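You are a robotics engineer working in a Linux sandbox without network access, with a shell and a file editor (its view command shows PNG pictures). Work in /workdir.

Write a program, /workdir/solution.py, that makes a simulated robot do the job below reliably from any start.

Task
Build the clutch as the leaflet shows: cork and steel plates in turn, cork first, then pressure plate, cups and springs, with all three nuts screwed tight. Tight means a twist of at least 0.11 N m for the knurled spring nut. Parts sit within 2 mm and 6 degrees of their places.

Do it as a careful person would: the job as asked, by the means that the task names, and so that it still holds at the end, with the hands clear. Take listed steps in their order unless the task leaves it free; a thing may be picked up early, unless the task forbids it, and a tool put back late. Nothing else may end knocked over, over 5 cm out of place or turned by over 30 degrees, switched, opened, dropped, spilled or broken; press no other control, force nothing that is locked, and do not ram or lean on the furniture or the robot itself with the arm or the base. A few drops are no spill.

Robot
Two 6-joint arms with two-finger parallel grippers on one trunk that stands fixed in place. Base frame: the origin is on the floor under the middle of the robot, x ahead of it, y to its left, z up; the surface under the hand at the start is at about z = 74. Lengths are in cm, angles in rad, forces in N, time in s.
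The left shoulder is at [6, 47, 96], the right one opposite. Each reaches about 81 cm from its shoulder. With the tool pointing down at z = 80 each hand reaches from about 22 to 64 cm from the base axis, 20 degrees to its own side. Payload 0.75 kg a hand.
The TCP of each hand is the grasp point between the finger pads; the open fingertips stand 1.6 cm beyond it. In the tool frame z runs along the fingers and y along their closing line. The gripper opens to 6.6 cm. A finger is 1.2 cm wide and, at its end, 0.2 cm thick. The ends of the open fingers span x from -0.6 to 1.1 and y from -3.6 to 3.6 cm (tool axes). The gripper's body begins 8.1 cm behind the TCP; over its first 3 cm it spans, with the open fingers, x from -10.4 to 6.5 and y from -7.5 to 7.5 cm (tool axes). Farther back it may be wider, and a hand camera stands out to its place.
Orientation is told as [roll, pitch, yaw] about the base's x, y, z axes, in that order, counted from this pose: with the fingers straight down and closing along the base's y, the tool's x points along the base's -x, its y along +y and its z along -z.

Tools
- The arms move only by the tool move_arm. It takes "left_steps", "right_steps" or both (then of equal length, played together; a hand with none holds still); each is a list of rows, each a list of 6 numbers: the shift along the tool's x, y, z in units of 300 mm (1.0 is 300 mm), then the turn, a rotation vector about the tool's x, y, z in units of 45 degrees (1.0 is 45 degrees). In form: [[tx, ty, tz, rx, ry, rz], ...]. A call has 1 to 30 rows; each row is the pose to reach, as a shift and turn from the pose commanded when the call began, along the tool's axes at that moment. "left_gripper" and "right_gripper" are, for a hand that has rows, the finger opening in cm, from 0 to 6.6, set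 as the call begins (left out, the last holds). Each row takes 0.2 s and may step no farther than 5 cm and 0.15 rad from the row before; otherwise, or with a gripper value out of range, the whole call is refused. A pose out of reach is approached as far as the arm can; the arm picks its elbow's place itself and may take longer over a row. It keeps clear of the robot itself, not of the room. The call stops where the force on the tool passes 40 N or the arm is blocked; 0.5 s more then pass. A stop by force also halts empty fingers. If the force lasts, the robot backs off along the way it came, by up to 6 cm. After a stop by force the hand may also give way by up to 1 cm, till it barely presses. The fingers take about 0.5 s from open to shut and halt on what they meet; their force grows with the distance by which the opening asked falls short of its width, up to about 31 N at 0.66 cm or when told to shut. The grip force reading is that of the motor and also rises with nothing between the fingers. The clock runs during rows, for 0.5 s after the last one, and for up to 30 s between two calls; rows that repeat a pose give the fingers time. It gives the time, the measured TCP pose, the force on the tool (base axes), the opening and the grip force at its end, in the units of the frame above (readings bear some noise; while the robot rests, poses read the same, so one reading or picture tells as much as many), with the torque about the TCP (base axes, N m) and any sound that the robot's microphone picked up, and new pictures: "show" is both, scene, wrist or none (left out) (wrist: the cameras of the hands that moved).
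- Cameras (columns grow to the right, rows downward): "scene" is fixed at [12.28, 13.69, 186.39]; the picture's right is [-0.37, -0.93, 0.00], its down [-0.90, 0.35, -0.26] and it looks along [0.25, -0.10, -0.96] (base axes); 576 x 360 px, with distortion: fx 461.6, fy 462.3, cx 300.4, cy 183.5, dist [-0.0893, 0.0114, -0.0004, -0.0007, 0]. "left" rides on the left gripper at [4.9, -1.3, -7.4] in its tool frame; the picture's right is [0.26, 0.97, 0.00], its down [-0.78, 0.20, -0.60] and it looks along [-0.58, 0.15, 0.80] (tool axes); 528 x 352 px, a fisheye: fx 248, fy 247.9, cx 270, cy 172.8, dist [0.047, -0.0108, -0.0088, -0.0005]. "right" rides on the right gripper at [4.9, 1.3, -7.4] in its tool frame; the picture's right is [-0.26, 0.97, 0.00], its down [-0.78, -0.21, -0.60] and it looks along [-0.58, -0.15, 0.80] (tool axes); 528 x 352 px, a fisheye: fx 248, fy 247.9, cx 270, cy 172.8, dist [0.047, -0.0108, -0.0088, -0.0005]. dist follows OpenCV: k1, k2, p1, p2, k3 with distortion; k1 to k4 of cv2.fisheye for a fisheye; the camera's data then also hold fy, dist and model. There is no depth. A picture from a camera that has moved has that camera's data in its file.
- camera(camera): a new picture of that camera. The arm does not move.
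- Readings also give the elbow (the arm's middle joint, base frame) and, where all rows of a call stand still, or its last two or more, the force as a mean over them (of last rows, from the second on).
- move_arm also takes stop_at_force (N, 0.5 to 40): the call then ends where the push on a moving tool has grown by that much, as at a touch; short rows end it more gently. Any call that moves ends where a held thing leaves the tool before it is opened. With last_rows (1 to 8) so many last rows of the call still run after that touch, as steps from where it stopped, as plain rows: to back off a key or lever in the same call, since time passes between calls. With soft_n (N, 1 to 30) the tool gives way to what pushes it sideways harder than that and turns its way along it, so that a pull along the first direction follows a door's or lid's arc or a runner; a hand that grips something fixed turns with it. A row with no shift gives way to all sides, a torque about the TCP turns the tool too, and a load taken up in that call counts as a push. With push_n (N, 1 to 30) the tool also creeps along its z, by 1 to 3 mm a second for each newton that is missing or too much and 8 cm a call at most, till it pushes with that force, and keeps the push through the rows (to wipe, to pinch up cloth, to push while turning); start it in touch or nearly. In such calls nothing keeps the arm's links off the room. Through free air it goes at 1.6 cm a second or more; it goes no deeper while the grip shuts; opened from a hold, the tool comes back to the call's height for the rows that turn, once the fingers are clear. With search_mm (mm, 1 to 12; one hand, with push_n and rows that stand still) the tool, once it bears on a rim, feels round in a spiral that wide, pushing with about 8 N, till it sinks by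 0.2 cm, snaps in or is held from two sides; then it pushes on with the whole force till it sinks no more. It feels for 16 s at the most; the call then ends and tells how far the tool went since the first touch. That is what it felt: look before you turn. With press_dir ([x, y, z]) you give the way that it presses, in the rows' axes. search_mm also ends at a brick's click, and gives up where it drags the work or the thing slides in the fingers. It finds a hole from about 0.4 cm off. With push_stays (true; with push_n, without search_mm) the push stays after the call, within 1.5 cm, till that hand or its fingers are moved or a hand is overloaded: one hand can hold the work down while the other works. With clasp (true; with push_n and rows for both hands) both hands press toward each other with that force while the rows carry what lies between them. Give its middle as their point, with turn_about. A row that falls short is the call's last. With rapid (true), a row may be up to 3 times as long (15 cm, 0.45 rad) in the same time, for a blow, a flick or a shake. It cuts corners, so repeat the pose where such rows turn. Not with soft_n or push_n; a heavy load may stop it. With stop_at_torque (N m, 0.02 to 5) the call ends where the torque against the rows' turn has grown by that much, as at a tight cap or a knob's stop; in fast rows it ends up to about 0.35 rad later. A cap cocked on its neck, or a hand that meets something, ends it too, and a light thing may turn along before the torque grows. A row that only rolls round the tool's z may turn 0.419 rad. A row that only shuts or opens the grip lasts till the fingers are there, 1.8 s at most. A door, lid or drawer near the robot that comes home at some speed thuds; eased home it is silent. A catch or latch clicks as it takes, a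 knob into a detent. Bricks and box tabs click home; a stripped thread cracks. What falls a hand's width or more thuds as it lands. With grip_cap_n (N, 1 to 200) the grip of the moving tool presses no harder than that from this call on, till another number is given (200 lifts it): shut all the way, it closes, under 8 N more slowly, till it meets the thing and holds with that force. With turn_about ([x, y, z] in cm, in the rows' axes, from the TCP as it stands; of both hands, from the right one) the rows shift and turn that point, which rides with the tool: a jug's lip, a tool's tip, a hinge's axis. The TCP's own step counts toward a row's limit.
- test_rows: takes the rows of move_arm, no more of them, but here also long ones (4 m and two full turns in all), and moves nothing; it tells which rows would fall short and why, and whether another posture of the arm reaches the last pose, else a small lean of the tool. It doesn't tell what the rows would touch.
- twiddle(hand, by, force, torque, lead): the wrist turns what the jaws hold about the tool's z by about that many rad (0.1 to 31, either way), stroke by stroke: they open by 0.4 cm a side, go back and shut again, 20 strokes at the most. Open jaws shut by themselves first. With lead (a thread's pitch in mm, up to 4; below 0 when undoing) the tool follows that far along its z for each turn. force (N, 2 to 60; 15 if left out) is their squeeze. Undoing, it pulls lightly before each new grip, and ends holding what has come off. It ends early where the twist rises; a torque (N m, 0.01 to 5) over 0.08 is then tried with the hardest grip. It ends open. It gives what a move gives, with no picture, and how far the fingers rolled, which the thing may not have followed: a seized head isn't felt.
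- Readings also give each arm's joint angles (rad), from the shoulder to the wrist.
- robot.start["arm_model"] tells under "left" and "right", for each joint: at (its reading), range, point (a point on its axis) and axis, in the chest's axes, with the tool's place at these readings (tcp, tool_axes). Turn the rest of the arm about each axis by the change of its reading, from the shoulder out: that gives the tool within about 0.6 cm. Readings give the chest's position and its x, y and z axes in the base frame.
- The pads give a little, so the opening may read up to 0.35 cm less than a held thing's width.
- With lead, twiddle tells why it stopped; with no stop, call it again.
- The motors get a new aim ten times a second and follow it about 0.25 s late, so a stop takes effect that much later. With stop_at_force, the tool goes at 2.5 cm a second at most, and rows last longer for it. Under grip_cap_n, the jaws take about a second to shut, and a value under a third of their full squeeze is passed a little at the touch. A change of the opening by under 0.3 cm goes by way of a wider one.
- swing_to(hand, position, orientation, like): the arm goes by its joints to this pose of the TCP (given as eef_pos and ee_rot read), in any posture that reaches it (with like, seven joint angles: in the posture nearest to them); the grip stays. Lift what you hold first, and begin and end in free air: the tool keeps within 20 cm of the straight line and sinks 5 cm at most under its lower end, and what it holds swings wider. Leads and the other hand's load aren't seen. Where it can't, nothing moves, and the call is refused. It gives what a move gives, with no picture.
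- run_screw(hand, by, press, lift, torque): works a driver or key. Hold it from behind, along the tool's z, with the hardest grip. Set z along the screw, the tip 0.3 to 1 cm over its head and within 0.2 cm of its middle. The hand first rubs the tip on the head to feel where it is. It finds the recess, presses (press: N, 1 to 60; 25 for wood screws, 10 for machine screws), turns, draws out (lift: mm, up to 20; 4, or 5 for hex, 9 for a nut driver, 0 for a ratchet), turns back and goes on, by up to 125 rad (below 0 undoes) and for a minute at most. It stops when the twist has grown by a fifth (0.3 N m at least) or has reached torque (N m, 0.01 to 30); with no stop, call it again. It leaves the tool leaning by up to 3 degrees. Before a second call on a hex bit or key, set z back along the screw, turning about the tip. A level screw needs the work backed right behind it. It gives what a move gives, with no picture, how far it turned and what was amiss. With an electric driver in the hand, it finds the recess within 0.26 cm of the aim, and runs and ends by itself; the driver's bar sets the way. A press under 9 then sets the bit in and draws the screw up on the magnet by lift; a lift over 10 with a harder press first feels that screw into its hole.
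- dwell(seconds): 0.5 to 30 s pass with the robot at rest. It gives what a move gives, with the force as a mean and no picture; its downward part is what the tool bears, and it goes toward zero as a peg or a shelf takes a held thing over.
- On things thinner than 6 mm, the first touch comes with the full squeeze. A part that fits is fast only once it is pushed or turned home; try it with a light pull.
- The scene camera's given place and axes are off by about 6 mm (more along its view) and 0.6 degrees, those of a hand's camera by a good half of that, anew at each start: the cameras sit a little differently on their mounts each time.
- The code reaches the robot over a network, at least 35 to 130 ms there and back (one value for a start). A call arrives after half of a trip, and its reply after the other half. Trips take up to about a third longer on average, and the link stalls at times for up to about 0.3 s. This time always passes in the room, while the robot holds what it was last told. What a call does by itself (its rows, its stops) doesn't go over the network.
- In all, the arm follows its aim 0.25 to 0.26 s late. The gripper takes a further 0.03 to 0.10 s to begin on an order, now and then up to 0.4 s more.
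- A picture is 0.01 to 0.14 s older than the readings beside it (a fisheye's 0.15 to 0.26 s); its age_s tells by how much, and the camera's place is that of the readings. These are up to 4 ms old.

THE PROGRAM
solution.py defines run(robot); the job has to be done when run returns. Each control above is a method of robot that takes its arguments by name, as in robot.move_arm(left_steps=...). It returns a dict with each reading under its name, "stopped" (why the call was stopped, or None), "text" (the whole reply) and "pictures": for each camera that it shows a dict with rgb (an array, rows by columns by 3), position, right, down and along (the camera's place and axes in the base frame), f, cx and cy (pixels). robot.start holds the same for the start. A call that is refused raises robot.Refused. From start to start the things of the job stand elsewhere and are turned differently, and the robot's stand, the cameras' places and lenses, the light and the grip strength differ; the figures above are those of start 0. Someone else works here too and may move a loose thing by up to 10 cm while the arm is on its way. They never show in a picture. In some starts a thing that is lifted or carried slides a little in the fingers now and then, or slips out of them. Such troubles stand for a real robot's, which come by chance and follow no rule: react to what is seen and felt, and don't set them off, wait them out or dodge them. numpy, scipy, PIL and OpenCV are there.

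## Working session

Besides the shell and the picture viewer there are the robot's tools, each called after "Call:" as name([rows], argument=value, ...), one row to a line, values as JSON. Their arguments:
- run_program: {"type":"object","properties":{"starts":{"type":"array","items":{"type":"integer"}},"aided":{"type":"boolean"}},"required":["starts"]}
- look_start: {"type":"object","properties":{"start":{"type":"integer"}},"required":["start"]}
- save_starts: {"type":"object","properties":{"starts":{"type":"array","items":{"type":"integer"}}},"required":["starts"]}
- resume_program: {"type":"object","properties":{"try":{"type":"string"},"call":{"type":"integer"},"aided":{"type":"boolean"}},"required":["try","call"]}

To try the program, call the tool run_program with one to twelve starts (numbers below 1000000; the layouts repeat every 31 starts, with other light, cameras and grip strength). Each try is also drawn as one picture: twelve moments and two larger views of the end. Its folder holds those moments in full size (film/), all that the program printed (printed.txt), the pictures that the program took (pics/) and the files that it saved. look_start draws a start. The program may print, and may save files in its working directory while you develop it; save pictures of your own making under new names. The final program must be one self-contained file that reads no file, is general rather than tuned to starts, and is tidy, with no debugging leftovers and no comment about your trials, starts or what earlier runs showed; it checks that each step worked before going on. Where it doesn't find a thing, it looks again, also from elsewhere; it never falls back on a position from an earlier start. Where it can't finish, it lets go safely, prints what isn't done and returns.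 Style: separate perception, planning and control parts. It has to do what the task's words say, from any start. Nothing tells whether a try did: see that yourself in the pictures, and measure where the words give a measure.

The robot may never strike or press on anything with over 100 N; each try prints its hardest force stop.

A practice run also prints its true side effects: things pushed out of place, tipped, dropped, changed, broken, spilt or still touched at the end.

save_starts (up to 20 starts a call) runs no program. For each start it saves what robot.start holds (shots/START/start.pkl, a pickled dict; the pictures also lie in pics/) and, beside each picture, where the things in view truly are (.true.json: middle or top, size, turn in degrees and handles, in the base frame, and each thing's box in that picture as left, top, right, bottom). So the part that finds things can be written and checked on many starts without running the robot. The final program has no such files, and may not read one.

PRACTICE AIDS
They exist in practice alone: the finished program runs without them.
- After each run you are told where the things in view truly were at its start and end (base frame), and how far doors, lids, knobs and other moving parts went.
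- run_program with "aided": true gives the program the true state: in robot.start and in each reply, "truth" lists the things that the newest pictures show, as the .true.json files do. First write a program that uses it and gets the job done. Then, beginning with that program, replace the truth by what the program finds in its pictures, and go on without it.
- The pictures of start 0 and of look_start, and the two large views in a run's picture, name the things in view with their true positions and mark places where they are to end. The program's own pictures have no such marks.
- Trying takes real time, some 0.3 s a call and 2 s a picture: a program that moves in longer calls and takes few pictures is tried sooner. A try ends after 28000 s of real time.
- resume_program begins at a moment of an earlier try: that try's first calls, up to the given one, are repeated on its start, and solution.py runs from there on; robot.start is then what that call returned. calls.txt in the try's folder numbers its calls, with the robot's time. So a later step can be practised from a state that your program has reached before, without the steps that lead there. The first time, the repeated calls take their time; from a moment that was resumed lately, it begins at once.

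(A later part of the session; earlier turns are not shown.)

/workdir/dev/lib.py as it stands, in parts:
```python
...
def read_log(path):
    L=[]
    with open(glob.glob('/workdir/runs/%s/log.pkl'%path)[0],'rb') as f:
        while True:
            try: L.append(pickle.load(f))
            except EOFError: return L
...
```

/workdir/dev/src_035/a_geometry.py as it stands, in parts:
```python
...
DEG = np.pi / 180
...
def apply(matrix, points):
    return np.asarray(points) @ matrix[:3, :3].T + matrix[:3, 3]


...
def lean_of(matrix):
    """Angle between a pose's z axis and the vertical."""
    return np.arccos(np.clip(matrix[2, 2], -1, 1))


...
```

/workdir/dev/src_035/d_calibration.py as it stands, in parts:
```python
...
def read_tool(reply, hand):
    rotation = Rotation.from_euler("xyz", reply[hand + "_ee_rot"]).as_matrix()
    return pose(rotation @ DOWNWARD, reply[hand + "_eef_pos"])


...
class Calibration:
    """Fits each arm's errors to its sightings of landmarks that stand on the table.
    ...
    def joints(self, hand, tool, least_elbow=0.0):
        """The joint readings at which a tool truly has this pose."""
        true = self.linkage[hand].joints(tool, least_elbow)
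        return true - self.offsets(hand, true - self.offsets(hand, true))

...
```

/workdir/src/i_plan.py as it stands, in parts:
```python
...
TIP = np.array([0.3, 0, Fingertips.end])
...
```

```bash
cd /workdir/dev && cat > w1.py <<'EOF'
from lib import *
L=read_log('037_start456');cal=Calibration(L[0][2])
for k in [335,336,337,338,339,340,341,342,343,353,354,355,356,357,485,486,487,488,489,490,491,492,493]:
    r=L[k][2];T=read_tool(r,'left');q=cal.linkage['left'].joints(T)
    print(k,apply(T,TIP),'lean %.0f'%(180-lean_of(T)/DEG),'z',T[:3,2],'y',T[:3,1],q,r['left_contact_force'])
EOF
python3 w1.py; cd ..; n=$(grep -n "MOVE spring [0-9]" runs/037_start425/notes.txt | sed -n 5p | cut -d: -f1); sed -n "$n,+50p" runs/037_start425/notes.txt | cut -c1-150; sed -n 838,852p runs/037_start456/notes.txt | cut -c1-150; sed -n 1,200p src/d_calibration.py | grep -n "def joints" -A22
```

```text
335 [60.22  1.6  78.64] lean 35 z [ 0.52 -0.24 -0.82] y [ 0.1  -0.94  0.34] [-0.76  1.32  0.49  0.27  0.76  2.05] [-2.9, 3.1, 1.5]
336 [60.25  1.68 77.17] lean 35 z [ 0.54 -0.22 -0.81] y [ 0.12 -0.94  0.33] [-0.76  1.35  0.49  0.32  0.74  1.98] [-7.4, 6.8, 2.9]
337 [60.92  0.85 78.61] lean 38 z [ 0.56 -0.25 -0.79] y [ 0.17 -0.9   0.41] [-0.77  1.35  0.47  0.33  0.71  1.89] [-15.2, 15.9, 7.2]
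338 [60.31  1.35 78.09] lean 35 z [ 0.53 -0.23 -0.81] y [ 0.18 -0.91  0.37] [-0.76  1.35  0.46  0.3   0.76  1.93] [-12.1, 12.1, 5.8]
339 [60.61  1.08 77.6 ] lean 37 z [ 0.55 -0.24 -0.8 ] y [ 0.17 -0.9   0.4 ] [-0.77  1.36  0.48  0.32  0.71  1.9 ] [-11.8, 12.2, 9.1]
340 [59.8   1.84 75.85] lean 35 z [ 0.53 -0.22 -0.82] y [ 0.18 -0.91  0.36] [-0.77  1.36  0.52  0.32  0.72  1.9 ] [-0.5, -0.1, 2.2]
341 [60.05  1.62 75.67] lean 36 z [ 0.54 -0.23 -0.81] y [ 0.19 -0.9   0.38] [-0.77  1.36  0.52  0.33  0.69  1.87] [0.8, -0.8, 1.8]
342 [60.42  1.42 76.19] lean 37 z [ 0.55 -0.24 -0.8 ] y [ 0.19 -0.9   0.4 ] [-0.77  1.36  0.51  0.35  0.68  1.86] [-14.6, 14.3, 7.9]
343 [60.45  1.47 76.32] lean 37 z [ 0.56 -0.24 -0.8 ] y [ 0.19 -0.9   0.4 ] [-0.77  1.36  0.52  0.35  0.68  1.85] [-9.3, 9.3, 3.9]
353 [60.17  2.07 76.55] lean 35 z [ 0.52 -0.24 -0.82] y [-0.1   0.94 -0.33] [-0.74  1.35  0.5   0.27  0.73 -1.09] [-7.1, 5.2, 2.5]
354 [61.47  1.63 78.65] lean 39 z [ 0.57 -0.24 -0.78] y [-0.09  0.93 -0.36] [-0.75  1.35  0.46  0.32  0.72 -1.13] [-14.1, 12.9, 5.7]
355 [60.82  1.91 78.31] lean 36 z [ 0.54 -0.23 -0.81] y [-0.09  0.94 -0.33] [-0.74  1.35  0.46  0.29  0.76 -1.09] [-12.0, 11.9, 4.1]
356 [61.37  1.51 78.16] lean 39 z [ 0.57 -0.25 -0.78] y [-0.08  0.93 -0.36] [-0.75  1.35  0.47  0.32  0.7  -1.13] [-14.4, 13.4, 9.5]
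357 [61.12  1.87 78.33] lean 37 z [ 0.56 -0.23 -0.8 ] y [-0.09  0.94 -0.34] [-0.75  1.35  0.46  0.31  0.74 -1.11] [-5.4, 4.8, 4.1]
485 [62.37  2.88 78.11] lean 37 z [ 0.56 -0.24 -0.79] y [ 0.08 -0.93  0.34] [-0.72  1.35  0.48  0.29  0.7   2.06] [-10.2, 10.4, 4.2]
486 [62.83  2.36 78.9 ] lean 39 z [ 0.58 -0.26 -0.77] y [ 0.12 -0.91  0.4 ] [-0.72  1.35  0.46  0.29  0.68  2.  ] [-11.6, 10.5, 8.0]
487 [61.87  3.28 77.91] lean 35 z [ 0.53 -0.22 -0.82] y [ 0.14 -0.93  0.35] [-0.72  1.35  0.47  0.27  0.75  2.03] [-17.4, 15.2, 7.1]
488 [62.02  2.94 78.39] lean 36 z [ 0.54 -0.23 -0.81] y [ 0.14 -0.92  0.36] [-0.72  1.35  0.45  0.27  0.75  2.03] [-11.7, 10.5, 7.5]
489 [62.04  2.89 77.47] lean 37 z [ 0.55 -0.24 -0.8 ] y [ 0.13 -0.92  0.37] [-0.73  1.36  0.48  0.28  0.71  2.01] [-11.5, 10.8, 8.5]
490 [61.15  3.76 75.36] lean 34 z [ 0.51 -0.21 -0.83] y [ 0.15 -0.93  0.33] [-0.72  1.36  0.52  0.28  0.71  2.01] [1.8, -0.8, 1.6]
491 [61.7   3.39 75.73] lean 36 z [ 0.54 -0.23 -0.81] y [ 0.15 -0.92  0.36] [-0.73  1.36  0.53  0.31  0.67  1.97] [-2.5, 4.1, 2.0]
492 [62.53  2.8  76.82] lean 39 z [ 0.58 -0.25 -0.78] y [ 0.13 -0.91  0.4 ] [-0.72  1.36  0.51  0.33  0.64  1.95] [-8.7, 8.7, 6.8]
493 [62.62  2.75 77.04] lean 40 z [ 0.58 -0.26 -0.77] y [ 0.13 -0.91  0.4 ] [-0.72  1.36  0.51  0.33  0.63  1.95] [-5.5, 5.8, 3.0]
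[389] MOVE spring 10.81 left -58 False [60.08  2.5  74.58] yaw 9.2 lean 90.0
[390] sight spring [60.52  2.53 74.7 ] yaw 8.3 lean 90.2 0.49 100 [0.43 0.03 0.12] ('TRUE', [60.9, 2.0, 74.6], 99.0, 90)
[390]    there spring 0.49 0.30 0.94
[391] sight spring [60.58  2.52 74.65] yaw 8.2 lean 90.3 0.51 100 [ 0.06 -0.01 -0.05] ('TRUE', [60.9, 2.0, 74.6], 99.0, 90)
[391]    there spring 0.51 0.35 0.95
[392] TEXT left hand out of reach, approached as far as the arm can: row 5 (row 5: joint 2 at its end (1 is at the shoulder); short by 1.0 cm and 0.01
[392]     edge -4.18 [-0.46  0.84 -2.98  0.01]
[393]     edge 0.00 [ 0.05 -0.07  0.63 -0.01]
[394] TEXT left hand out of reach, approached as far as the arm can: row 5 (row 5: joint 2 at its end (1 is at the shoulder); short by 0.5 cm and 0.0 
[394]     edge -2.50 [ 0.37 -0.31 -0.45  0.  ]
[395]     edge -0.60 [ 0.01 -0.07 -0.56 -0.  ]
[396]     edge -1.02 [ 0.04 -0.24 -0.25  0.01]
[397] gap 1.18 of 1.24 [-0.02 -0.31 -0.54  0.01]
[398] held [-0.17  0.03 -0.2   0.3  -0.5   0.44] 0.45 49 gap 1.17 [59.31  4.36 75.3 ] yaw 19.5 lean 86.6 ('TRUE', [59.7, 3.7, 75.0], 96.0, 91)
[399] held [-0.   -0.   -0.   -0.01 -0.09 -0.01] 0.64 50 gap 1.17 [38.31 47.9  81.25] yaw 74.5 lean 0.0 ('TRUE', [39.6, 47.3, 81.9], 114.0, 177)
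[401]     edge -0.62 [ 0.17  0.21  0.1  -0.  ]
[401] put miss [ 0.17  0.21 -0.11 -0.  ]
[402] opened 1.73 from 1.17
[403] sight spring [37.8  47.72 76.8 ] yaw 75.0 lean 0.3 0.67 98 [ 0.12  0.23 -0.1 ] ('TRUE', [39.1, 47.0, 76.9], 114.0, 180)
[403]    there spring 0.67 0.50 0.98
[403] MOVE spring 0.00 left 0 True [37.8  47.72 76.8 ] yaw 75.0 lean 0.3
[404] sight spring [37.83 47.57 76.91] yaw 75.0 lean 0.2 0.64 98 [ 0.03 -0.15  0.11] ('TRUE', [39.1, 47.0, 76.9], 114.0, 180)
[404]    there spring 0.64 0.50 0.98
[405] sight spring [37.85 47.56 76.89] yaw 75.0 lean 0.3 0.65 98 [ 0.02 -0.01 -0.02] ('TRUE', [39.1, 47.0, 76.9], 114.0, 180)
[405]    there spring 0.65 0.48 0.99
[406]     edge -0.82 [-0.03  0.03  0.02  0.  ]
[407]     edge -0.81 [ 0.1  -0.03  0.06 -0.01]
[408]     edge -0.16 [ 0.11  0.06 -0.01  0.  ]
[409]     edge 0.00 [-0.11 -0.1   0.03  0.01]
[410]     edge 0.00 [-0.04 -0.03 -0.01  0.  ]
[411] gap 1.16 of 1.24 [ 0.01  0.07 -0.05 -0.  ]
[412] held [ 0.05 -0.02  0.01  0.33  0.51  0.  ] 0.63 57 gap 1.16 [37.66 47.47 81.21] yaw 15.1 lean 0.9 ('TRUE', [38.9, 46.8, 81.2], 114.0, 180)
[413] held [ 0.   -0.    0.    0.08 -0.23 -0.  ] 0.57 57 gap 1.16 [39.3  12.21 87.69] yaw -39.2 lean 0.2 ('TRUE', [40.4, 11.6, 87.3], 60.0, 179)
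[413]   basket 0.49 210 [37.48 13.4  74.11] yaw -9.9 lean 0.3 ('TRUE', [38.4, 12.9, 78.3], -10.0, 0)
[413]   in basket [ 2.07 -0.88 13.56] yaw -29.3 lean 0.3
[415]     edge -0.88 [-0.09  0.1  -0.02  0.  ]
[415] held [-0.01  0.   -0.    0.02  0.03 -0.  ] 0.56 57 gap 1.16 [39.14 11.97 84.95] yaw -40.1 lean 0.6 ('TRUE', [40.2, 11.4, 84.6], 59.0, 180)
[415]   basket 0.51 179 [37.46 13.37 74.09] yaw -10.0 lean 0.3 ('TRUE', [38.4, 12.9, 78.3], -10.0, 0)
[415]   in basket [ 1.95 -1.08 10.85] yaw -30.1 lean 0.5
[416]     edge 0.00 [ 0.08 -0.06  0.05 -0.  ]
[417]     edge 0.00 [ 0.02  0.   -0.02  0.  ]
[417] lined [ 0.02  0.   -0.03  0.  ]
[418]     edge -1.60 [ 0.07 -0.05 -0.    0.  ]
[419]     edge -0.27 [ 0.05 -0.02  0.06  0.  ]
[419] lowered [ 0.05 -0.02 -0.03  0.  ]
[420]     edge -0.13 [ 0.06 -0.02  0.19  0.  ]
[420] held [ 0.01  0.01  0.   -0.17 -0.12  0.  ] 0.39 57 gap 1.16 [38.98 12.07 82.68] yaw -40.3 lean 0.7 ('TRUE', [40.0, 11.5, 82.3], 59.0, 180)
[420]   basket 0.56 161 [37.47 13.37 74.12] yaw -9.9 lean 0.3 ('TRUE', [38.4, 12.9, 78.3], -10.0, 0)
[420]   in basket [ 1.76 -1.03  8.55] yaw -30.4 lean 0.4
[420] lined [ 0.06 -0.02  0.23  0.01]
[421]     edge -0.82 [-0.   -0.01 -0.03 -0.  ]
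[483] MOVE spring 11.63 left 90 False [60.06  3.61 74.61] yaw 7.8 lean 90.2
[484] sight spring [60.16  3.49 74.61] yaw 7.4 lean 90.2 0.29 64 [ 0.1  -0.12  0.01] ('TRUE', [60.8, 3.0, 74.6], 98.0, 90)
[484]    there spring 0.29 0.20 0.94
[485] sight spring [60.08  3.46 74.64] yaw 9.9 lean 90.3 0.22 64 [-0.07 -0.03  0.03] ('TRUE', [60.8, 3.0, 74.6], 98.0, 90)
[485]    there spring 0.22 0.11 0.88
[486]     edge -2.47 [-0.8   0.81 -3.21  0.01]
[487]     edge 0.00 [ 0.1  -0.23  0.89 -0.  ]
[488]     edge 0.00 [-0.04  0.11 -0.45 -0.  ]
[489] TEXT left hand out of reach, approached as far as the arm can: row 4 (row 4: joint 2 at its end (1 is at the shoulder); short by 0.5 cm and 0.0 
[489]     edge -2.92 [-0.04  0.23 -1.97  0.  ]
[490]     edge 0.00 [ 0.82 -0.67  2.05  0.  ]
[491]     edge 0.00 [ 0.3  -0.23 -0.34 -0.  ]
[492]     edge -0.91 [-0.5   0.43 -1.96 -0.  ]
[493] gap 0.03 of 1.24 [-0.59  0.5  -2.48  0.  ]
[494] SETBACK the fingers missed the spring
61:    def joints(self, hand, tool, least_elbow=0.0):
62-        """The joint readings at which a tool truly has this pose."""
63-        true = self.linkage[hand].joints(tool, least_elbow)
64-        return true - self.offsets(hand, true - self.offsets(hand, true))
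65-
66-    def picture(self, shot):
67-        """A shot as a picture at its true pose, with the fingers masked out."""
68-        tool = self.tool(shot.hand, shot.joints)
69-        picture = Picture(shot.data, tool @ self.lens(shot.hand))
70-        for hull in Fingertips(shot.gap).hulls():
71-            picture.hide(apply(tool, hull))
72-        return picture
73-
74-    def learn_mount(self, shot):
75-        """Finds how the camera sits from the open fingertips in its picture, until one has shown them well."""
76-        mount = self.mount[shot.hand]
77-        if self.mount_support[shot.hand] > 0.7:
78-            return
79-        fit = find_fingertips(Picture(shot.data, mount), shot.gap)
80-        note('mount', shot.hand, fit.pose[:3, 3], '%.2f' % fit.support)
81-        if fit.support <= self.mount_support[shot.hand]:
82-            return
83-        errors = step_between(mount, inverse(fit.pose) @ mount)
```

```bash
cd /workdir && grep -n "SETBACK\|NUT DONE\|MOVE nut\|MOVE spring cup\|STOPPED" runs/037_start430/notes.txt | grep -v "torque grew" | cut -c1-190; grep "  basket " runs/037_start430/notes.txt | awk '{print $1, $(NF-4),$(NF-3),$(NF-1)}' | awk '{k=$2 $3 $4; if(k!=p) print; p=k}' | tr '\n' ';' | cut -c1-3000
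```

```text
185:[109] STOPPED stopped in row 7 (right hand): the held thing left the tool; the commanded pose is now the measured one
186:[109] SETBACK a part slipped out of the fingers
242:[142] STOPPED stopped in row 2 (left hand): the force on the tool passed its limit at 40 N (the readings are from after the stop); the commanded pose is now the mea
243:[142] SETBACK stopped in row 2 (left hand): the force on the tool passed its limit at 40 N (the readings are from after the stop); the commanded pose is now the measured one
407:[232] MOVE spring cup 0.75 left 30 True [29.94 -6.37 75.01] yaw 0.0 lean 0.0
445:[251] MOVE spring cup 0.36 left 12 True [31.45  0.35 74.99] yaw 0.0 lean 0.0
485:[271] MOVE spring cup 1.62 left 48 True [35.26 17.85 74.81] yaw -178.1 lean 82.1
501:[280] SETBACK the fingers missed the spring cup
522:[286] MOVE spring cup 1.73 left -48 True [35.25 17.83 74.83] yaw -177.6 lean 82.2
675:[366] MOVE nut 0.77 left 30 True [40.94 -3.1  74.8 ] yaw -0.0 lean 0.1
678:[367] SETBACK the nut is not where it was
689:[372] MOVE nut 0.79 left 30 True [40.95 -1.52 74.8 ] yaw 0.0 lean 0.1
750:[421] SETBACK the fingers missed the nut on its stud
766:[425] SETBACK no nut is in its place
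770:[430] MOVE nut 1.35 left -30 True [37.8  11.16 74.78] yaw 0.0 lean 0.1
790:[443] SETBACK the basket is not where it was
798:[451] MOVE nut 0.96 left 30 True [32.   16.02 74.78] yaw -45.0 lean 0.0
1070:[686] NUT DONE ('TRUE', [59.1, 5.6, 82.5], -60.0, 0) ('TRUE', [58.0, 3.8, 78.3], -33.0, 0)
1072:[686] MOVE nut 1.65 right -48 True [ 30.42 -23.89  74.83] yaw 0.0 lean 0.1
1331:[891] NUT DONE ('TRUE', [58.4, 5.5, 82.5], -58.0, 0) ('TRUE', [57.4, 3.7, 78.3], -31.0, 0)
1343:[912] MOVE nut 2.75 left 42 True [54.98  6.92 81.08] yaw 175.3 lean 90.0
1663:[1185] NUT DONE ('TRUE', [58.3, 5.4, 82.5], -59.0, 0) ('TRUE', [57.2, 3.7, 78.3], -32.0, 0)
[49] [53.9, 3.5, -90.0,;[413] [57.9, 4.1, -37.0,;[423] [57.9, 3.8, -33.0,;[579] [58.0, 3.8, -33.0,;[710] [57.8, 3.8, -32.0,;[731] [57.5, 3.6, -30.0,;[761] [57.5, 3.7, -30.0,;[780] [57.4, 3.7, -30.0,;[811] [57.4, 3.7, -31.0,;[1015] [57.3, 3.7, -31.0,;[1021] [57.3, 3.7, -32.0,;[1065] [57.2, 3.7, -32.0,;[1120] [57.2, 3.6, -32.0,;[1147] [57.2, 3.7, -32.0,;
```

```bash
cd /workdir && ls && ls dev | head -100 && wc -l src/* && ls runs | tail -15
```

```text
__pycache__
build.sh
dev
exp
pics
runs
shots
solution.py
src
start0
v
__pycache__
base.py
e1.py
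e2.py
e3.py
e40.py
e41.py
e42.py
e43.py
e44.py
e45.py
e46.py
e_.py
ed.py
ends.py
f1.py
g1.py
g2.py
g3.py
g4.py
g5.py
g6.py
g7.py
h1.py
h2.py
harness.py
k1.py
k2.py
k3.py
k4.py
kin.pkl
kin.py
lag.py
lib.py
lint.py
mont.py
n1.py
n2.py
n3.py
p1.py
p2.py
p3.py
p4.py
p5.py
p6.py
p7.py
rp.py
rp2.py
s1.py
s2.py
sheet.py
sl.py
solution_035.py
src_034
src_035
t1.py
t10.py
t11.py
t12.py
t13.py
t2.py
t3.py
t4.py
t5.py
t6.py
t7.py
t8.py
t9.py
tr.py
u1.py
u2.py
u3.py
u4.py
v1.py
v2.py
v3.py
v4.py
v5.py
v6.py
v7.py
v8.py
w1.py
w2.py
w3.py
w4.py
w5.py
w6.py
w7.py
w8.py
w9.py
x1.py
x2.py
x3.py
x4.py
x5.py
x6.py
y1.py
y2.py
   216 src/a_geometry.py
   499 src/b_shapes.py
   528 src/c_vision.py
   146 src/d_calibration.py
   297 src/e_scene.py
   122 src/h_space.py
   452 src/i_plan.py
   231 src/k_arm.py
   200 src/l_work.py
   174 src/m_survey.py
   168 src/n_fit.py
   131 src/o_nut.py
   162 src/p_job.py
  3326 total
036_start424
036_start425
036_start426
037_start417
037_start425
037_start427
037_start428
037_start429
037_start430
037_start431
037_start432
037_start433
037_start436
037_start448
037_start456
```

```bash
cd /workdir && cat src/h_space.py src/i_plan.py
```

```text
# --------------------------------------------------------------------------
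# Planning: where a hand can be, and how it gets there
# --------------------------------------------------------------------------

def lattice(low, high, spacing):
    """Points on the faces of a box."""
    axes = [np.linspace(a, b, 2 + int((b - a) / spacing)) for a, b in zip(low, high)]
    points = np.array(list(itertools.product(*axes)))
    return points[box_distance(points, low, high) > -1e-6]


HAND_BODY = np.concatenate([
    lattice((-2.9, -7.5, -11), (2.9, 7.5, -8), 3), lattice((-2.9, -3.4, -7.5), (2.9, 3.4, -5.2), 3),
    lattice((3.8, -2.9, -9), (6.6, 2.9, -6.2), 2.5),
    lattice((-10.5, -2.3, -15), (-5.5, 2.3, -10), 3), lattice((-3.5, -3.5, -23), (3.5, 3.5, -12), 5)])


def finger_points(gap):
    """Points on both fingers, in the tool's frame."""
    shape, points = Fingertips(gap), []
    for side, rise in itertools.product((-1, 1), (0, 0.3, 0.7, 1.1, 1.5, 2, 2.6, 3.3, 4, 5, 6.5)):
        corners = shape.corners(side, rise)
        points += list(np.linspace(corners[::2], corners[1::2], 5))
    return np.concatenate(points)


def pointing(yaw, lean=0.0, toward=0.0):
    """A tool's rotation: its camera looks along yaw, and its fingers lean off the vertical toward a heading."""
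    return rot_z(toward) @ rot_y(-lean) @ rot_z(yaw - toward) @ DOWNWARD


class Space:
    """Knows which poses the arms reach and how far these keep from the things on the table."""

    LOW = np.array([-2.0, -1.2, 0.2, -1.9, 0.17, -2.8])
    HIGH = np.array([2.0, 1.412, 2.75, 1.9, 2.12, 2.8])
    STAND_CORNERS = np.array([(18.3, 79.5), (13.0, 84.5)])

    def __init__(self, scene):
        self.scene, self.calibration = scene, scene.calibration

    def shoulder(self, hand):
        return self.calibration.linkage[hand].shoulder

    def bearing(self, hand, point):
        offset = point - self.shoulder(hand)
        return np.arctan2(offset[1], offset[0])

    def strain(self, hand, tool):
        """How awkward a pose is for an arm; infinite where it is out of reach."""
        joints = self.calibration.joints(hand, tool)
        room = np.minimum(joints - self.LOW, self.HIGH - joints)
        if room.min() < 0:
            return np.inf
        stretch = np.interp(joints[2], (0.2, 0.3, 0.45), (2.5, 0.9, 0))
        return np.sum(np.maximum(0.3 - room, 0)) + stretch + 0.08 * joints[3] ** 2 + 0.03 * joints[5] ** 2

    def gaps(self, points, ignore=(), enough=3.0):
        """The distance from each point to the robot's stand, the table and the things on it, as far as it matters."""
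        stand = (points[:, None, ::2] - self.STAND_CORNERS).max(axis=2).min(axis=1)
        gaps = np.minimum(np.minimum(points[:, 2] - TABLE, stand), enough)
        for thing in self.scene.things():
            if thing not in ignore:
                near = np.linalg.norm(points - thing.pose[:3, 3], axis=1) < thing.shape.size + enough
                if near.any():
                    gaps[near] = np.minimum(gaps[near], thing.shape.distance(apply(inverse(thing.pose), points[near])))
        return gaps

    def finger_gaps(self, points, part):
        """The room for the points of fingers that take a part, which may lie in the basket."""
        basket = self.scene.basket
        if not self.scene.is_on_basket(part):
            return self.gaps(points, [part], 1.0)
        return np.minimum(self.gaps(points, [part, basket], 1.0),
                          basket.shape.close_distance(apply(inverse(basket.pose), points)))

    def clearance(self, points, ignore=()):
        return self.gaps(points, ignore).min()

    def view(self, hand, target, distance, spin, slant, facing):
        """The cost and pose of a free hand that sees a target at about this wrist turn and slant to its face."""
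        bearing, points = self.bearing(hand, target), np.r_[HAND_BODY, finger_points(6.6)]
        eye, sight = self.calibration.lens(hand)[:3, 3], unit(np.array([-0.33, 0.09 * SIDES[hand], 1.0]))
        options = []
        for lean, twist, back in itertools.product(np.arange(-14, 56, 7) * DEG, np.arange(-4, 5) * 0.65, (0, 4, 8)):
            rotation = pointing(bearing + spin + twist, lean, bearing)
            tool = pose(rotation, target - rotation @ (eye + (distance + back) * sight))
            angle = np.arccos(np.clip(-facing @ rotation @ sight, -1, 1))
            amiss = abs(angle - slant) + 0.3 * min(abs(twist), 1) + 0.05 * back
            options.append((self.strain(hand, tool) + amiss, tool))
        best = (np.inf, None)
        for cost, tool in sorted(options, key=first):
            if cost < best[0] and self.clearance(apply(tool, points)) > 2:
                line_of_sight = target + np.arange(3, 11)[:, None] * unit(apply(tool, eye) - target)
                cost += 0.4 * max(1.5 - self.clearance(line_of_sight), 0) + self.behind_tray(target, apply(tool, eye))
                best = min(best, (cost, tool), key=first)
        return best

    def behind_tray(self, target, eye):
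        """The share of a small part on the table that a tray's edge would hide from an eye."""
        sight = (eye - target) / (eye[2] - TABLE)
        points = target + sight + np.array([[-0.6], [-0.2], [0.2], [0.6]]) * unit(sight * (1, 1, 0))
        return np.mean(self.scene.support(points) > self.scene.support(target))

    def route(self, hand, start, goal, points):
        """Joint readings that lead from one posture to another, high enough for points that ride with the tool."""
        ends = [self.calibration.tool(hand, joints) for joints in (start, goal)]
        needed = min([2.0] + [self.clearance(apply(tool, points)) - 0.3 for tool in ends])
        best = (-np.inf, None)
        for level in (0, 84, 88, 92, 97, 103):
            corners = [self.calibration.joints(hand, raised(tool, level - tool[2, 3]), 0.35)
                       for tool in ends if level > tool[2, 3]]
            corners = [np.clip(joints, self.LOW, self.HIGH) for joints in corners] + [goal]
            least = min(self.clearance(apply(self.calibration.tool(hand, joints), points))
                        for a, b in zip([start] + corners, corners)
                        for joints in np.linspace(a, b, 3 + int(np.abs(b - a) @ [20, 20, 12, 8, 8, 4])))
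            if least >= needed:
                return corners
            best = max(best, (least, corners), key=first)
        return best[1]


# --------------------------------------------------------------------------
# Planning: which hand takes a part, how, and where to
# --------------------------------------------------------------------------

Hold = namedtuple("Hold", "tool pinch width lean")
Seat = namedtuple("Seat", "shape pose stud")
Move = namedtuple("Move", "cost hand hold grasp place")
Plan = namedtuple("Plan", "cost move last")
Drag = namedtuple("Drag", "hand tool shift")
NO_MOVE = Move(np.inf, None, None, None, None)
ROOM = 0.7
TIP = np.array([0.3, 0, Fingertips.end])
NUT_PINCH = np.array([0.24, 0, Fingertips.end - 0.45])


def hold_at(point, yaw, lean, depth, width, across=0.3):
    """A hold with a point of the part between the pads, so deep in from the fingertips."""
    rotation, pinch = pointing(yaw, lean, yaw), np.array([across, 0, Fingertips.end - depth])
    return Hold(pose(rotation, point - rotation @ pinch), pinch, width, lean)


def knob_holds(shape, leans):
    return [hold_at(0.95 * UP, yaw * DEG, lean * DEG, 0.45, 2 * shape.knob)
            for yaw in range(0, 120, 15) for lean in leans]


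def ring_holds(shape, leans):
    angle, outer = (0, shape.tab_end) if isinstance(shape, CorkPlate) else (np.pi / 6, shape.outer)
    point = (outer + shape.inner) / 2 * heading(angle) - shape.thick / 2 * UP
    return [hold_at(point, angle + side * np.pi / 2, lean * DEG, shape.thick / 2 + 0.2, outer - shape.inner)
            for side in (-1, 1) for lean in leans]


def holds(shape):
    """The ways to hold a part, apart from those that its symmetry adds."""
    if isinstance(shape, PressurePlate):
        return knob_holds(shape, (0, 15, 30, 42))
    if isinstance(shape, Plate):
        return ring_holds(shape, (0, 8, 15, 22, 30, -15))
    return [hold_at((shape.top - shape.grip) * UP, 0, lean, 0.3 + 0.1 * (lean == 0), 2 * shape.rim,
                    0.24 if isinstance(shape, Nut) and not lean else 0.3)
            for lean in np.unique(np.outer((-1, 1), (0, 12, 22, 30, 36, 42, 48, 54, 58, 62, 66, 75, 90))) * DEG]


def odd_holds(shape):
    """The ways to hold a part only for laying it anew.

    A far plate is held with the hand leaning far; a lying or upturned part by its ends, or from beyond its bottom.
    """
    if isinstance(shape, PressurePlate):
        return knob_holds(shape, (48, 54, 60))
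    if isinstance(shape, Plate):
        return ring_holds(shape, (38, 46, 54))
    hold = hold_at(np.zeros(3), 0, 0.0, 0.2, shape.length)
    by_ends = [hold._replace(tool=pose(rot_z(spin * DEG) @ rot_x(side * np.pi / 2)) @ hold.tool)
               for side in (-1, 1) for spin in (0, 4, 8, 12)]
    pinches = [(shape.top - shape.grip, shape.rim, lean) for lean in range(105, 151, 9)]
    pinches += [(shape.bottom + 0.7, shape.radius, lean) for lean in (124, 130, 136)]
    return by_ends + [hold_at(height * UP, 0, side * lean * DEG, 0.3, 2 * radius)._replace(lean=np.pi / 2)
                      for side in (-1, 1) for height, radius, lean in pinches]


def all_holds(shape):
    return holds(shape) + odd_holds(shape)


def askew(part):
    """Poses into which the closing fingers can swing a small part that is hard to get at."""
    if is_lying(part.pose):
        return [pose(rot_z(skew * DEG) @ part.pose[:3, :3], part.pose[:3, 3]) for skew in (-20, 20)]
    pinch = (part.shape.top - part.shape.grip) * UP
    tilts = [turn(18 * DEG * heading(k * np.pi / 3)) for k in range(6)]
    return [part.pose @ pose(tilt, pinch - tilt @ pinch) for tilt in tilts]


def turns(shape):
    """The turns that leave a part as it is."""
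    count = shape.symmetry or 24
    spins = [pose(rot_z(2 * np.pi * k / count)) for k in range(count)]
    flipped = [pose(rot_x(np.pi)) @ spin for spin in spins]
    return spins + flipped if shape.reversible else spins


def seats(basket):
    """Where the parts belong in the basket's frame, in the order of the leaflet."""
    places, level = [], basket.floor
    for shape in [CorkPlate(), SteelPlate()] * 3 + [CorkPlate(), PressurePlate()]:
        level += shape.thick
        yaw = {CorkPlate: 0, SteelPlate: np.pi / 6, PressurePlate: basket.first_stud}[type(shape)]
        places.append(Seat(shape, flat_pose(0, 0, level, yaw), None))
    cup_bottom = level + Cup.flange - Cup.length
    for shape, bottom in ((Cup(), cup_bottom), (Spring(), cup_bottom + Cup.floor), (Nut(), basket.stud_top)):
        places += [Seat(shape, flat_pose(*stud, bottom - shape.bottom), k) for k, stud in enumerate(basket.studs())]
    return places


def crowding(gaps, wanted):
    """The cost of fingers that come nearer to things than wanted."""
    if gaps.min() < -0.35:
        return np.inf
    return 3 * max(wanted - gaps.min(), 0) + 6 * max(-gaps.min(), 0) + np.maximum(wanted - gaps, 0).sum() / 10


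class Planner:
    """Chooses hands, holds and resting places."""

    HOVER, MOST_DRAG, MOST_LEVER = 4.5, 4.1, 34.0
    REGRASP, SIDELONG = 2.0, 8.0
    NUT_HEIGHT, MOST_SKEW, FIRST_TURN = 8.8, 17 * DEG, 0.8

    def __init__(self, scene, space):
        self.scene, self.space = scene, space
        self.attempt, self.shunned = None, []

    def shun_attempt(self, cost=1):
        """Makes the tool pose of the last attempt dear, so that the next is made in another way."""
        self.shunned += [] if self.attempt is None else [self.attempt] * cost
        self.attempt = None

    def reach_cost(self, hand, tool):
        if tool[2, 2] > -0.38:
            return np.inf
        failures = sum(apart(tool, other) < 1.5 and np.trace(tool[:3, :3].T @ other[:3, :3]) > 2.75
                       for other in self.shunned)
        return failures + max(self.space.strain(hand, tool), self.space.strain(hand, raised(tool, self.HOVER)))

    def body_cost(self, tool, ignore=()):
        """The cost of a gripper's body that comes near things."""
        gap = self.space.clearance(apply(tool, HAND_BODY), ignore)
        return 5 * max(0.7 - gap, 0) if gap > 0.15 else np.inf

    def cheapest(self, hand, tools, room_cost):
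        """The best of some tool poses: first by reach, then by the room for the hand."""
        best = (np.inf, None)
        for cost, k in sorted((self.reach_cost(hand, tool), k) for k, tool in enumerate(tools)):
            if cost >= best[0]:
                break
            best = min(best, (cost + room_cost(tools[k]), k), key=first)
        return best

    def on_table(self, hand, hold, part, place):
        """The cost of holding a part at a place on the table, and the part's best turn there."""
        fingers, give = finger_points(hold.width + ROOM), 0.2 * isinstance(part.shape, Plate)

        def room_cost(tool):
            cost = self.body_cost(tool, [part]) + 8 * tool[2, 1] ** 2
            if np.isfinite(cost):
                cost += crowding(self.space.finger_gaps(apply(raised(tool, give), fingers), part), 0.4)
            return cost

        places = [place @ turn for turn in turns(part.shape)]
        cost, k = self.cheapest(hand, [turned @ hold.tool for turned in places], room_cost)
        return cost, None if k is None else places[k]

    def release(self, seat, hold):
        """The pose in the basket in which a part is let go: as low as the opened fingertips stay clear.

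        A steel plate dips on its far side, which so goes round the hub before the fingers open.
        """
        basket, shape = self.scene.basket.shape, seat.shape
        tips = apply(hold.tool, Fingertips(hold.width + shape.let_go).ends())

        def lifted(place):
            lacking = max(basket.hub_top, basket.level) + 0.15 - apply(place, tips)[:, 2].min()
            return raised(place, max(lacking, shape.drop))

        place = lifted(seat.pose)
        if isinstance(shape, SteelPlate):
            outward = unit(tips.mean(axis=0) * (1, 1, 0))
            dip = place[2, 3] + shape.bottom - max(basket.hub_top - 0.48, basket.level)
            place = lifted(seat.pose @ pose(turn(dip / (2 * shape.inner) * np.cross(outward, UP)), -0.08 * outward))
        return place

    def in_basket(self, hand, hold, seat):
        """The cost of bringing a part to its seat, and the seat in the part's best turn there."""
        basket, fingers = self.scene.basket, finger_points(hold.width + seat.shape.let_go)

        def room_cost(tool):
            gaps = basket.shape.close_distance(apply(inverse(basket.pose) @ tool, fingers), seat.stud)
            cost = self.body_cost(tool) + crowding(gaps, 0.25)
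            if isinstance(seat.shape, Nut):
                cost += self.space.strain(hand, raised(swivelled(tool, hold.pinch, self.FIRST_TURN), 1))
< truncated lines 305-328 >
...move in grasps.items()),
                   key=first, default=NO_MOVE)

    def seat_costs(self, seat):
        return {(hand, k): self.in_basket(hand, hold, seat)[0]
                for hand in SIDES for k, hold in enumerate(holds(seat.shape))}

    def carry(self, grasps, part, place):
        """The cheapest way to set a part down at a place."""
        best = NO_MOVE
        for move in sorted(grasps.values(), key=first):
            if move.cost < best.cost:
                cost, turned = self.on_table(move.hand, move.hold, part, place)
                best = min(best, move._replace(cost=move.cost + cost, place=turned), key=first)
        return best

    def is_free(self, part, place, footprint):
        return self.space.clearance(apply(place, footprint), [part]) > 0.25

    def level_feet(self, spacing, footing, overhang=0):
        """Points on the table and the trays round which a circle lies level, but for some twelfths of it in a row."""
        spots = itertools.product(np.arange(Scene.WORKPLACE[0][0] + 4.5, 13, spacing), np.arange(-42, 43, spacing), [0])
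        points = apply(self.scene.middle(), list(spots))
        levels = self.scene.support(points[:, None] + arc(footing, 0, 12)[0])
        points[:, 2] = levels.max(axis=1)
        low = levels < points[:, 2:]
        return points[~np.all([np.roll(low, k, axis=1) for k in range(overhang + 1)], axis=0).any(axis=1)]

    def stations(self, part):
        """Free places at which a part can rest upright, each with a cost; a plate is best raised off its ground."""
        shape = part.shape
        if isinstance(shape, Sleeve):
            places = [(0, flat_pose(*foot - shape.bottom * UP)) for foot in self.level_feet(3, 1.5)]
            radii = (0.1, 0.8, 1.6, 2.4)
        else:
            places = [(0, tray.pose @ flat_pose(*spot, Tray.rail_top + shape.thick))
                      for tray in self.scene.trays.values() for spot in tray.shape.rests()]
            places += [(1, tray.pose @ flat_pose(*spot, shape.thick))
                       for tray in self.scene.trays.values() for spot in tray.shape.sidings()]
            places += [(1, flat_pose(*foot + shape.thick * UP)) for foot in self.level_feet(1.5, 4.3, 4)]
            radii = np.arange(shape.size, shape.inner - 1, -0.5)
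        footprint = np.concatenate([arc(radius, shape.bottom + 0.3, 6 + int(14 * radius))[0] for radius in radii])
        taken = [other.pose for other in self.scene.parts if other is not part and isinstance(other.shape, Plate)]
        if self.scene.missing(SteelPlate) > 1 and isinstance(shape, PressurePlate):
            taken += self.scene.bare_slots(SteelPlate())
        return [(cost, place) for cost, place in places if self.is_free(part, place, footprint)
                and all(apart(place, other) > Plate.size + shape.size for other in taken)]

    def spread(self, stations, rank, count):
        """The best ranked stations that lie some way from each other."""
        chosen = []
        for cost, place in sorted(stations, key=lambda station: station[0] + rank(station[1][:3, 3])):
            if len(chosen) < count and all(apart(place, other) > 4 or abs(place[2, 3] - other[2, 3]) > 0.5
                                           for _, other in chosen):
                chosen.append((cost, place))
        return chosen

    def handy(self, stations, hands, count):
        """The stations that lie best for all of some hands."""
        shoulders = [self.space.shoulder(hand) for hand in hands]
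        return self.spread(stations, lambda point: 0.15 * max(
            abs(np.hypot(*(point - shoulder)[:2]) - 45) for shoulder in shoulders), count)

    def by_station(self, part, grasps, seat_costs, stations, best):
        """The best plan that sets a part down at one of some stations, if it betters the best so far."""
        yaws = np.arange(0, 1, 0.25) * 2 * np.pi / part.shape.symmetry if part.shape.symmetry else [0]
        for (extra, station), yaw in itertools.product(stations, yaws):
            place = station @ pose(rot_z(yaw))
            move = self.carry(grasps, part, place)
            if move.cost + extra + self.REGRASP < best.cost:
                cost = move.cost + extra + self.REGRASP + self.direct(self.grasps(part, place), seat_costs).cost
                best = min(best, Plan(cost, move, False), key=first)
        return best

    def by_stations(self, part, grasps, seat_costs, best):
        """The best plan that sets a part down where a hand can take it on to its seat, if it betters the best so far.

        A hand that stands a part up leans far, and may have room for that only over a tray's edge.
        """
        fitting = {hand for (hand, _), cost in seat_costs.items() if np.isfinite(cost)}
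        stations = self.stations(part) if grasps else []
        for hands in {frozenset([hand, other]) for hand in fitting for other, _ in grasps}:
            best = self.by_station(part, grasps, seat_costs, self.handy(stations, hands, 5), best)
        if is_lying(part.pose) and best.cost > 8:
            edges = [(cost, place) for cost, place in stations
                     if self.scene.support(place[:3, 3] + arc(4.5, 0, 8)[0]).min() < self.scene.support(place[:3, 3])]
            best = self.by_station(part, grasps, seat_costs, edges, best)
        return best

    def to_seat(self, part, seat):
        """The best plan for bringing a part to its seat: its cost, its first move, and whether that is the last."""
        grasps, seat_costs = self.grasps(part, part.pose), self.seat_costs(seat)
        move = self.direct(grasps, seat_costs)
        best = Plan(move.cost, move, True)
        if best.cost > min(seat_costs.values()) + self.REGRASP + 0.5:
            best = self.by_stations(part, grasps, seat_costs, best)
        if isinstance(part.shape, Plate):
            if best.cost > 14:
                best = self.by_stations(part, self.grasps(part, part.pose, odd_holds), seat_costs, best)
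            return best
        if best.cost > 9:
            best = self.lay_down(part, grasps, seat_costs, best)
        if best.cost > 14 and part.pose[2, 2] < 0.7:
            best = self.lay_down(part, self.grasps(part, part.pose, odd_holds), seat_costs, best)
        for place in askew(part) if best.cost > 30 else []:
            best = (self.lay_down(part, self.grasps(part, place, all_holds), seat_costs, best) if is_lying(place)
                    else self.by_stations(part, self.grasps(part, place), seat_costs, best))
        return best

    def lay_down(self, part, grasps, seat_costs, best):
        """The plan that first lays a small part where it is easy to stand up, if it betters the best so far.

        That is with its top toward the shoulder; an upturned part is at first tipped whichever way it can be.
        """
        move, swings = NO_MOVE, np.arange(8) * np.pi / 4 if part.pose[2, 2] < -0.7 else [np.pi]
        for hand in {hand for hand, _ in grasps}:
            for (_, place), swing in itertools.product(self.handy(self.stations(part), [hand], 4), swings):
                foot = place[:3, 3] + part.shape.bottom * UP
                lying = flat_pose(*foot, self.space.bearing(hand, foot) + swing) @ part.shape.rests()[2]
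                if apart(lying, part.pose) > 2 or lying[:3, 2] @ part.pose[:3, 2] < 0.8:
                    move = min(move, self.carry(grasps, part, lying), key=first)
        if move.cost + 2 * self.REGRASP >= best.cost:
            return best
        onward = self.by_stations(part, self.grasps(part, move.place), seat_costs, Plan(15, NO_MOVE, False))
        return min(best, Plan(move.cost + self.REGRASP + onward.cost, move, False), key=first)

    def aside(self, part):
        """The cheapest move of a part to a free place, away from where one hand leaves things for the other."""
        grasps = self.grasps(part, part.pose) or self.grasps(part, part.pose, odd_holds)
        shoulders = [pose(None, self.space.shoulder(hand)) for hand in SIDES]
        stations = [(0.3 * max(86 - max(apart(place, shoulder) for shoulder in shoulders), 0), place)
                    for _, place in self.stations(part) if apart(place, part.pose) > part.shape.size + 4.8]
        moves = [(extra, self.carry(grasps, part, place)) for hand in {hand for hand, _ in grasps}
                 for extra, place in self.handy(stations, [hand], 5)]
        return min((move._replace(cost=move.cost + extra) for extra, move in moves), key=first, default=NO_MOVE)

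    def in_the_way(self, part, seat):
        """Another part that can be moved aside, and without which a part gets to its seat; None if there is none."""
        parts, middle = self.scene.parts, self.scene.middle() @ flat_pose(-8, -12, 0)
        others = [other for other in parts if other is not part and not self.scene.lying_on(other)]
        for other in sorted(others, key=lambda other: min(apart(other.pose, part.pose), apart(other.pose, middle)))[:4]:
            parts.remove(other)
            cost = self.to_seat(part, seat).cost
            parts.append(other)
            if np.isfinite(cost) and np.isfinite(self.aside(other).cost):
                return other
        return None

    def making_room(self, part):
        """The short drag of the basket after which a part is easiest to take, or None if none helps."""
        basket, options = self.scene.basket, []
        place, home = basket.pose, shifted(basket.pose, -self.scene.basket_dragged)
        rim = rectangle((-Basket.base_x, -Basket.base_y), (Basket.base_x, Basket.base_y), 1.0, 20)[0]
        needed = min(0.5, self.space.clearance(apply(place, rim), [basket]) - 0.1)
        for distance, k in itertools.product((0.65 * self.MOST_DRAG, self.MOST_DRAG), range(24)):
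            goal = shifted(home, distance * heading(k * np.pi / 12))
            shift = goal[:3, 3] - place[:3, 3]
            levers = {hand: abs(np.cross(place[:3, 3] - self.space.shoulder(hand), unit(shift))[2]) for hand in SIDES}
            swept = np.concatenate([apply(blend(place, goal, share), rim) for share in (0.5, 1)])
            if (apart(goal, place) > 1 and min(levers.values()) < self.MOST_LEVER
                    and self.space.clearance(swept, [basket]) > needed):
                basket.pose = blend(place, goal, 0.9)
                costs = [move.cost for move in self.grasps(part, part.pose).values()]
                basket.pose = place
                options += [(min(costs) - 0.05 * len(costs) + 0.02 * lever, hand, shift)
                            for hand, lever in levers.items() if costs and lever < self.MOST_LEVER]
        for _, hand, shift in sorted(options, key=first):
            tool = self.stud_grip(hand, shift)
            if tool is not None:
                return Drag(hand, tool, shift)
        return None

    def stud_grip(self, hand, shift):
        """The pose in which to drag the basket by the free stud that lies best in line with a shift."""
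        basket, fingers, best = self.scene.basket, finger_points(1.6), (np.inf, None)
        turned = [pointing(yaw, lean, yaw) for yaw in np.arange(0, 360, 15) * DEG
                  for lean in np.array([0, 12, 24, 36, -12, -24, -36]) * DEG]
        for stud, centre in enumerate(basket.shape.studs()):
            top = max([6.4] + [part.pose[2, 3] + part.shape.top for part in basket.shape.mounted
                               if np.hypot(*(part.pose[:2, 3] - centre)) < 1])
            point = apply(basket.pose, (*centre, top + 0.45))

            def room_cost(tool):
                gaps = basket.shape.close_distance(apply(inverse(basket.pose) @ tool, fingers), stud)
                return crowding(gaps, 0.3) + 2 * (1 + tool[2, 2]) + self.reach_cost(hand, shifted(tool, shift))

            tools = [pose(rotation, point - rotation @ TIP) for rotation in turned]
            cost, k = self.cheapest(hand, tools, room_cost)
            if k is not None and top < Basket.stud_top:
                offside = abs(np.cross(point - basket.pose[:3, 3], unit(shift))[2])
                best = min(best, (cost + offside + 3 * point[2], tools[k]), key=first)
        return best[1]

    def resting_place(self, hand, hold, part):
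        """The pose in which to set down a part that a hand holds, or None if there is no place."""
        best = (np.inf, None)
        for extra, place in self.handy(self.stations(part), [hand], 8):
            cost, turned = self.on_table(hand, hold, part, place)
            best = min(best, (cost + extra, turned), key=first)
        return best[1]

    def touch(self, point):
        """The hand and the pose with which to set shut fingertips on a point in the basket's frame."""
        basket, fingers, options = self.scene.basket, finger_points(0), []

        def room_cost(tool):
            return (crowding(basket.shape.close_distance(apply(inverse(basket.pose) @ tool, fingers)), 0.2)
                    + 2 * (1 + tool[2, 2]))

        for hand in SIDES:
            tip = apply(basket.pose, point)
            turned = [pointing(yaw, lean, self.space.bearing(hand, tip))
                      for yaw in np.arange(0, 360, 15) * DEG for lean in np.array([0, 12, 24, 36]) * DEG]
            tools = [pose(rotation, tip - rotation @ TIP) for rotation in turned]
            cost, k = self.cheapest(hand, tools, room_cost)
            options += [] if k is None else [(cost, hand, tools[k])]
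        if not options:
            raise Impasse("a part that hangs in the basket is out of reach")
        return min(options, key=first)[1:]

    def nut_grip(self, hand, seat, sweep=0.0):
        """The most upright pose round a nut on its stud that can swivel by `sweep` either way; it is so swivelled."""
        point = apply(self.scene.basket.pose, (*seat.pose[:2, 3], self.NUT_HEIGHT))
        bearing = self.space.bearing(hand, point)
        for lean in np.arange(0, 46, 1.5) * DEG:
            rotation = pointing(bearing, lean, bearing)
            tool = pose(rotation, point - rotation @ NUT_PINCH)
            if all(self.space.calibration.joints(hand, raised(swivelled(tool, NUT_PINCH, angle), rise))[2] > 0.36
                   for angle in (-sweep, sweep) for rise in (0, 1)):
                break
        return swivelled(tool, NUT_PINCH, sweep)

    def nut_hand(self, seat):
        return min(SIDES, key=lambda hand: self.nut_grip(hand, seat)[2, 2]
                   + 1e-4 * np.linalg.norm(self.scene.basket.pose[:3, 3] - self.space.shoulder(hand)))

    def nut_stroke(self, hand, seat):
        """How far the wrist can roll either way with a nut: the pads must stay about upright, and the hand clear."""
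        middle = self.nut_grip(hand, seat)
        for angle in np.arange(0.5, 2.61, 0.1):
            tools = [rolled(middle, NUT_PINCH, side * (angle + 0.1)) for side in (-1, 1)]
            if any(abs(tool[2, 1]) > np.sin(self.MOST_SKEW) or self.space.clearance(apply(tool, HAND_BODY)) < 0.7
                   for tool in tools):
                break
        return angle
```

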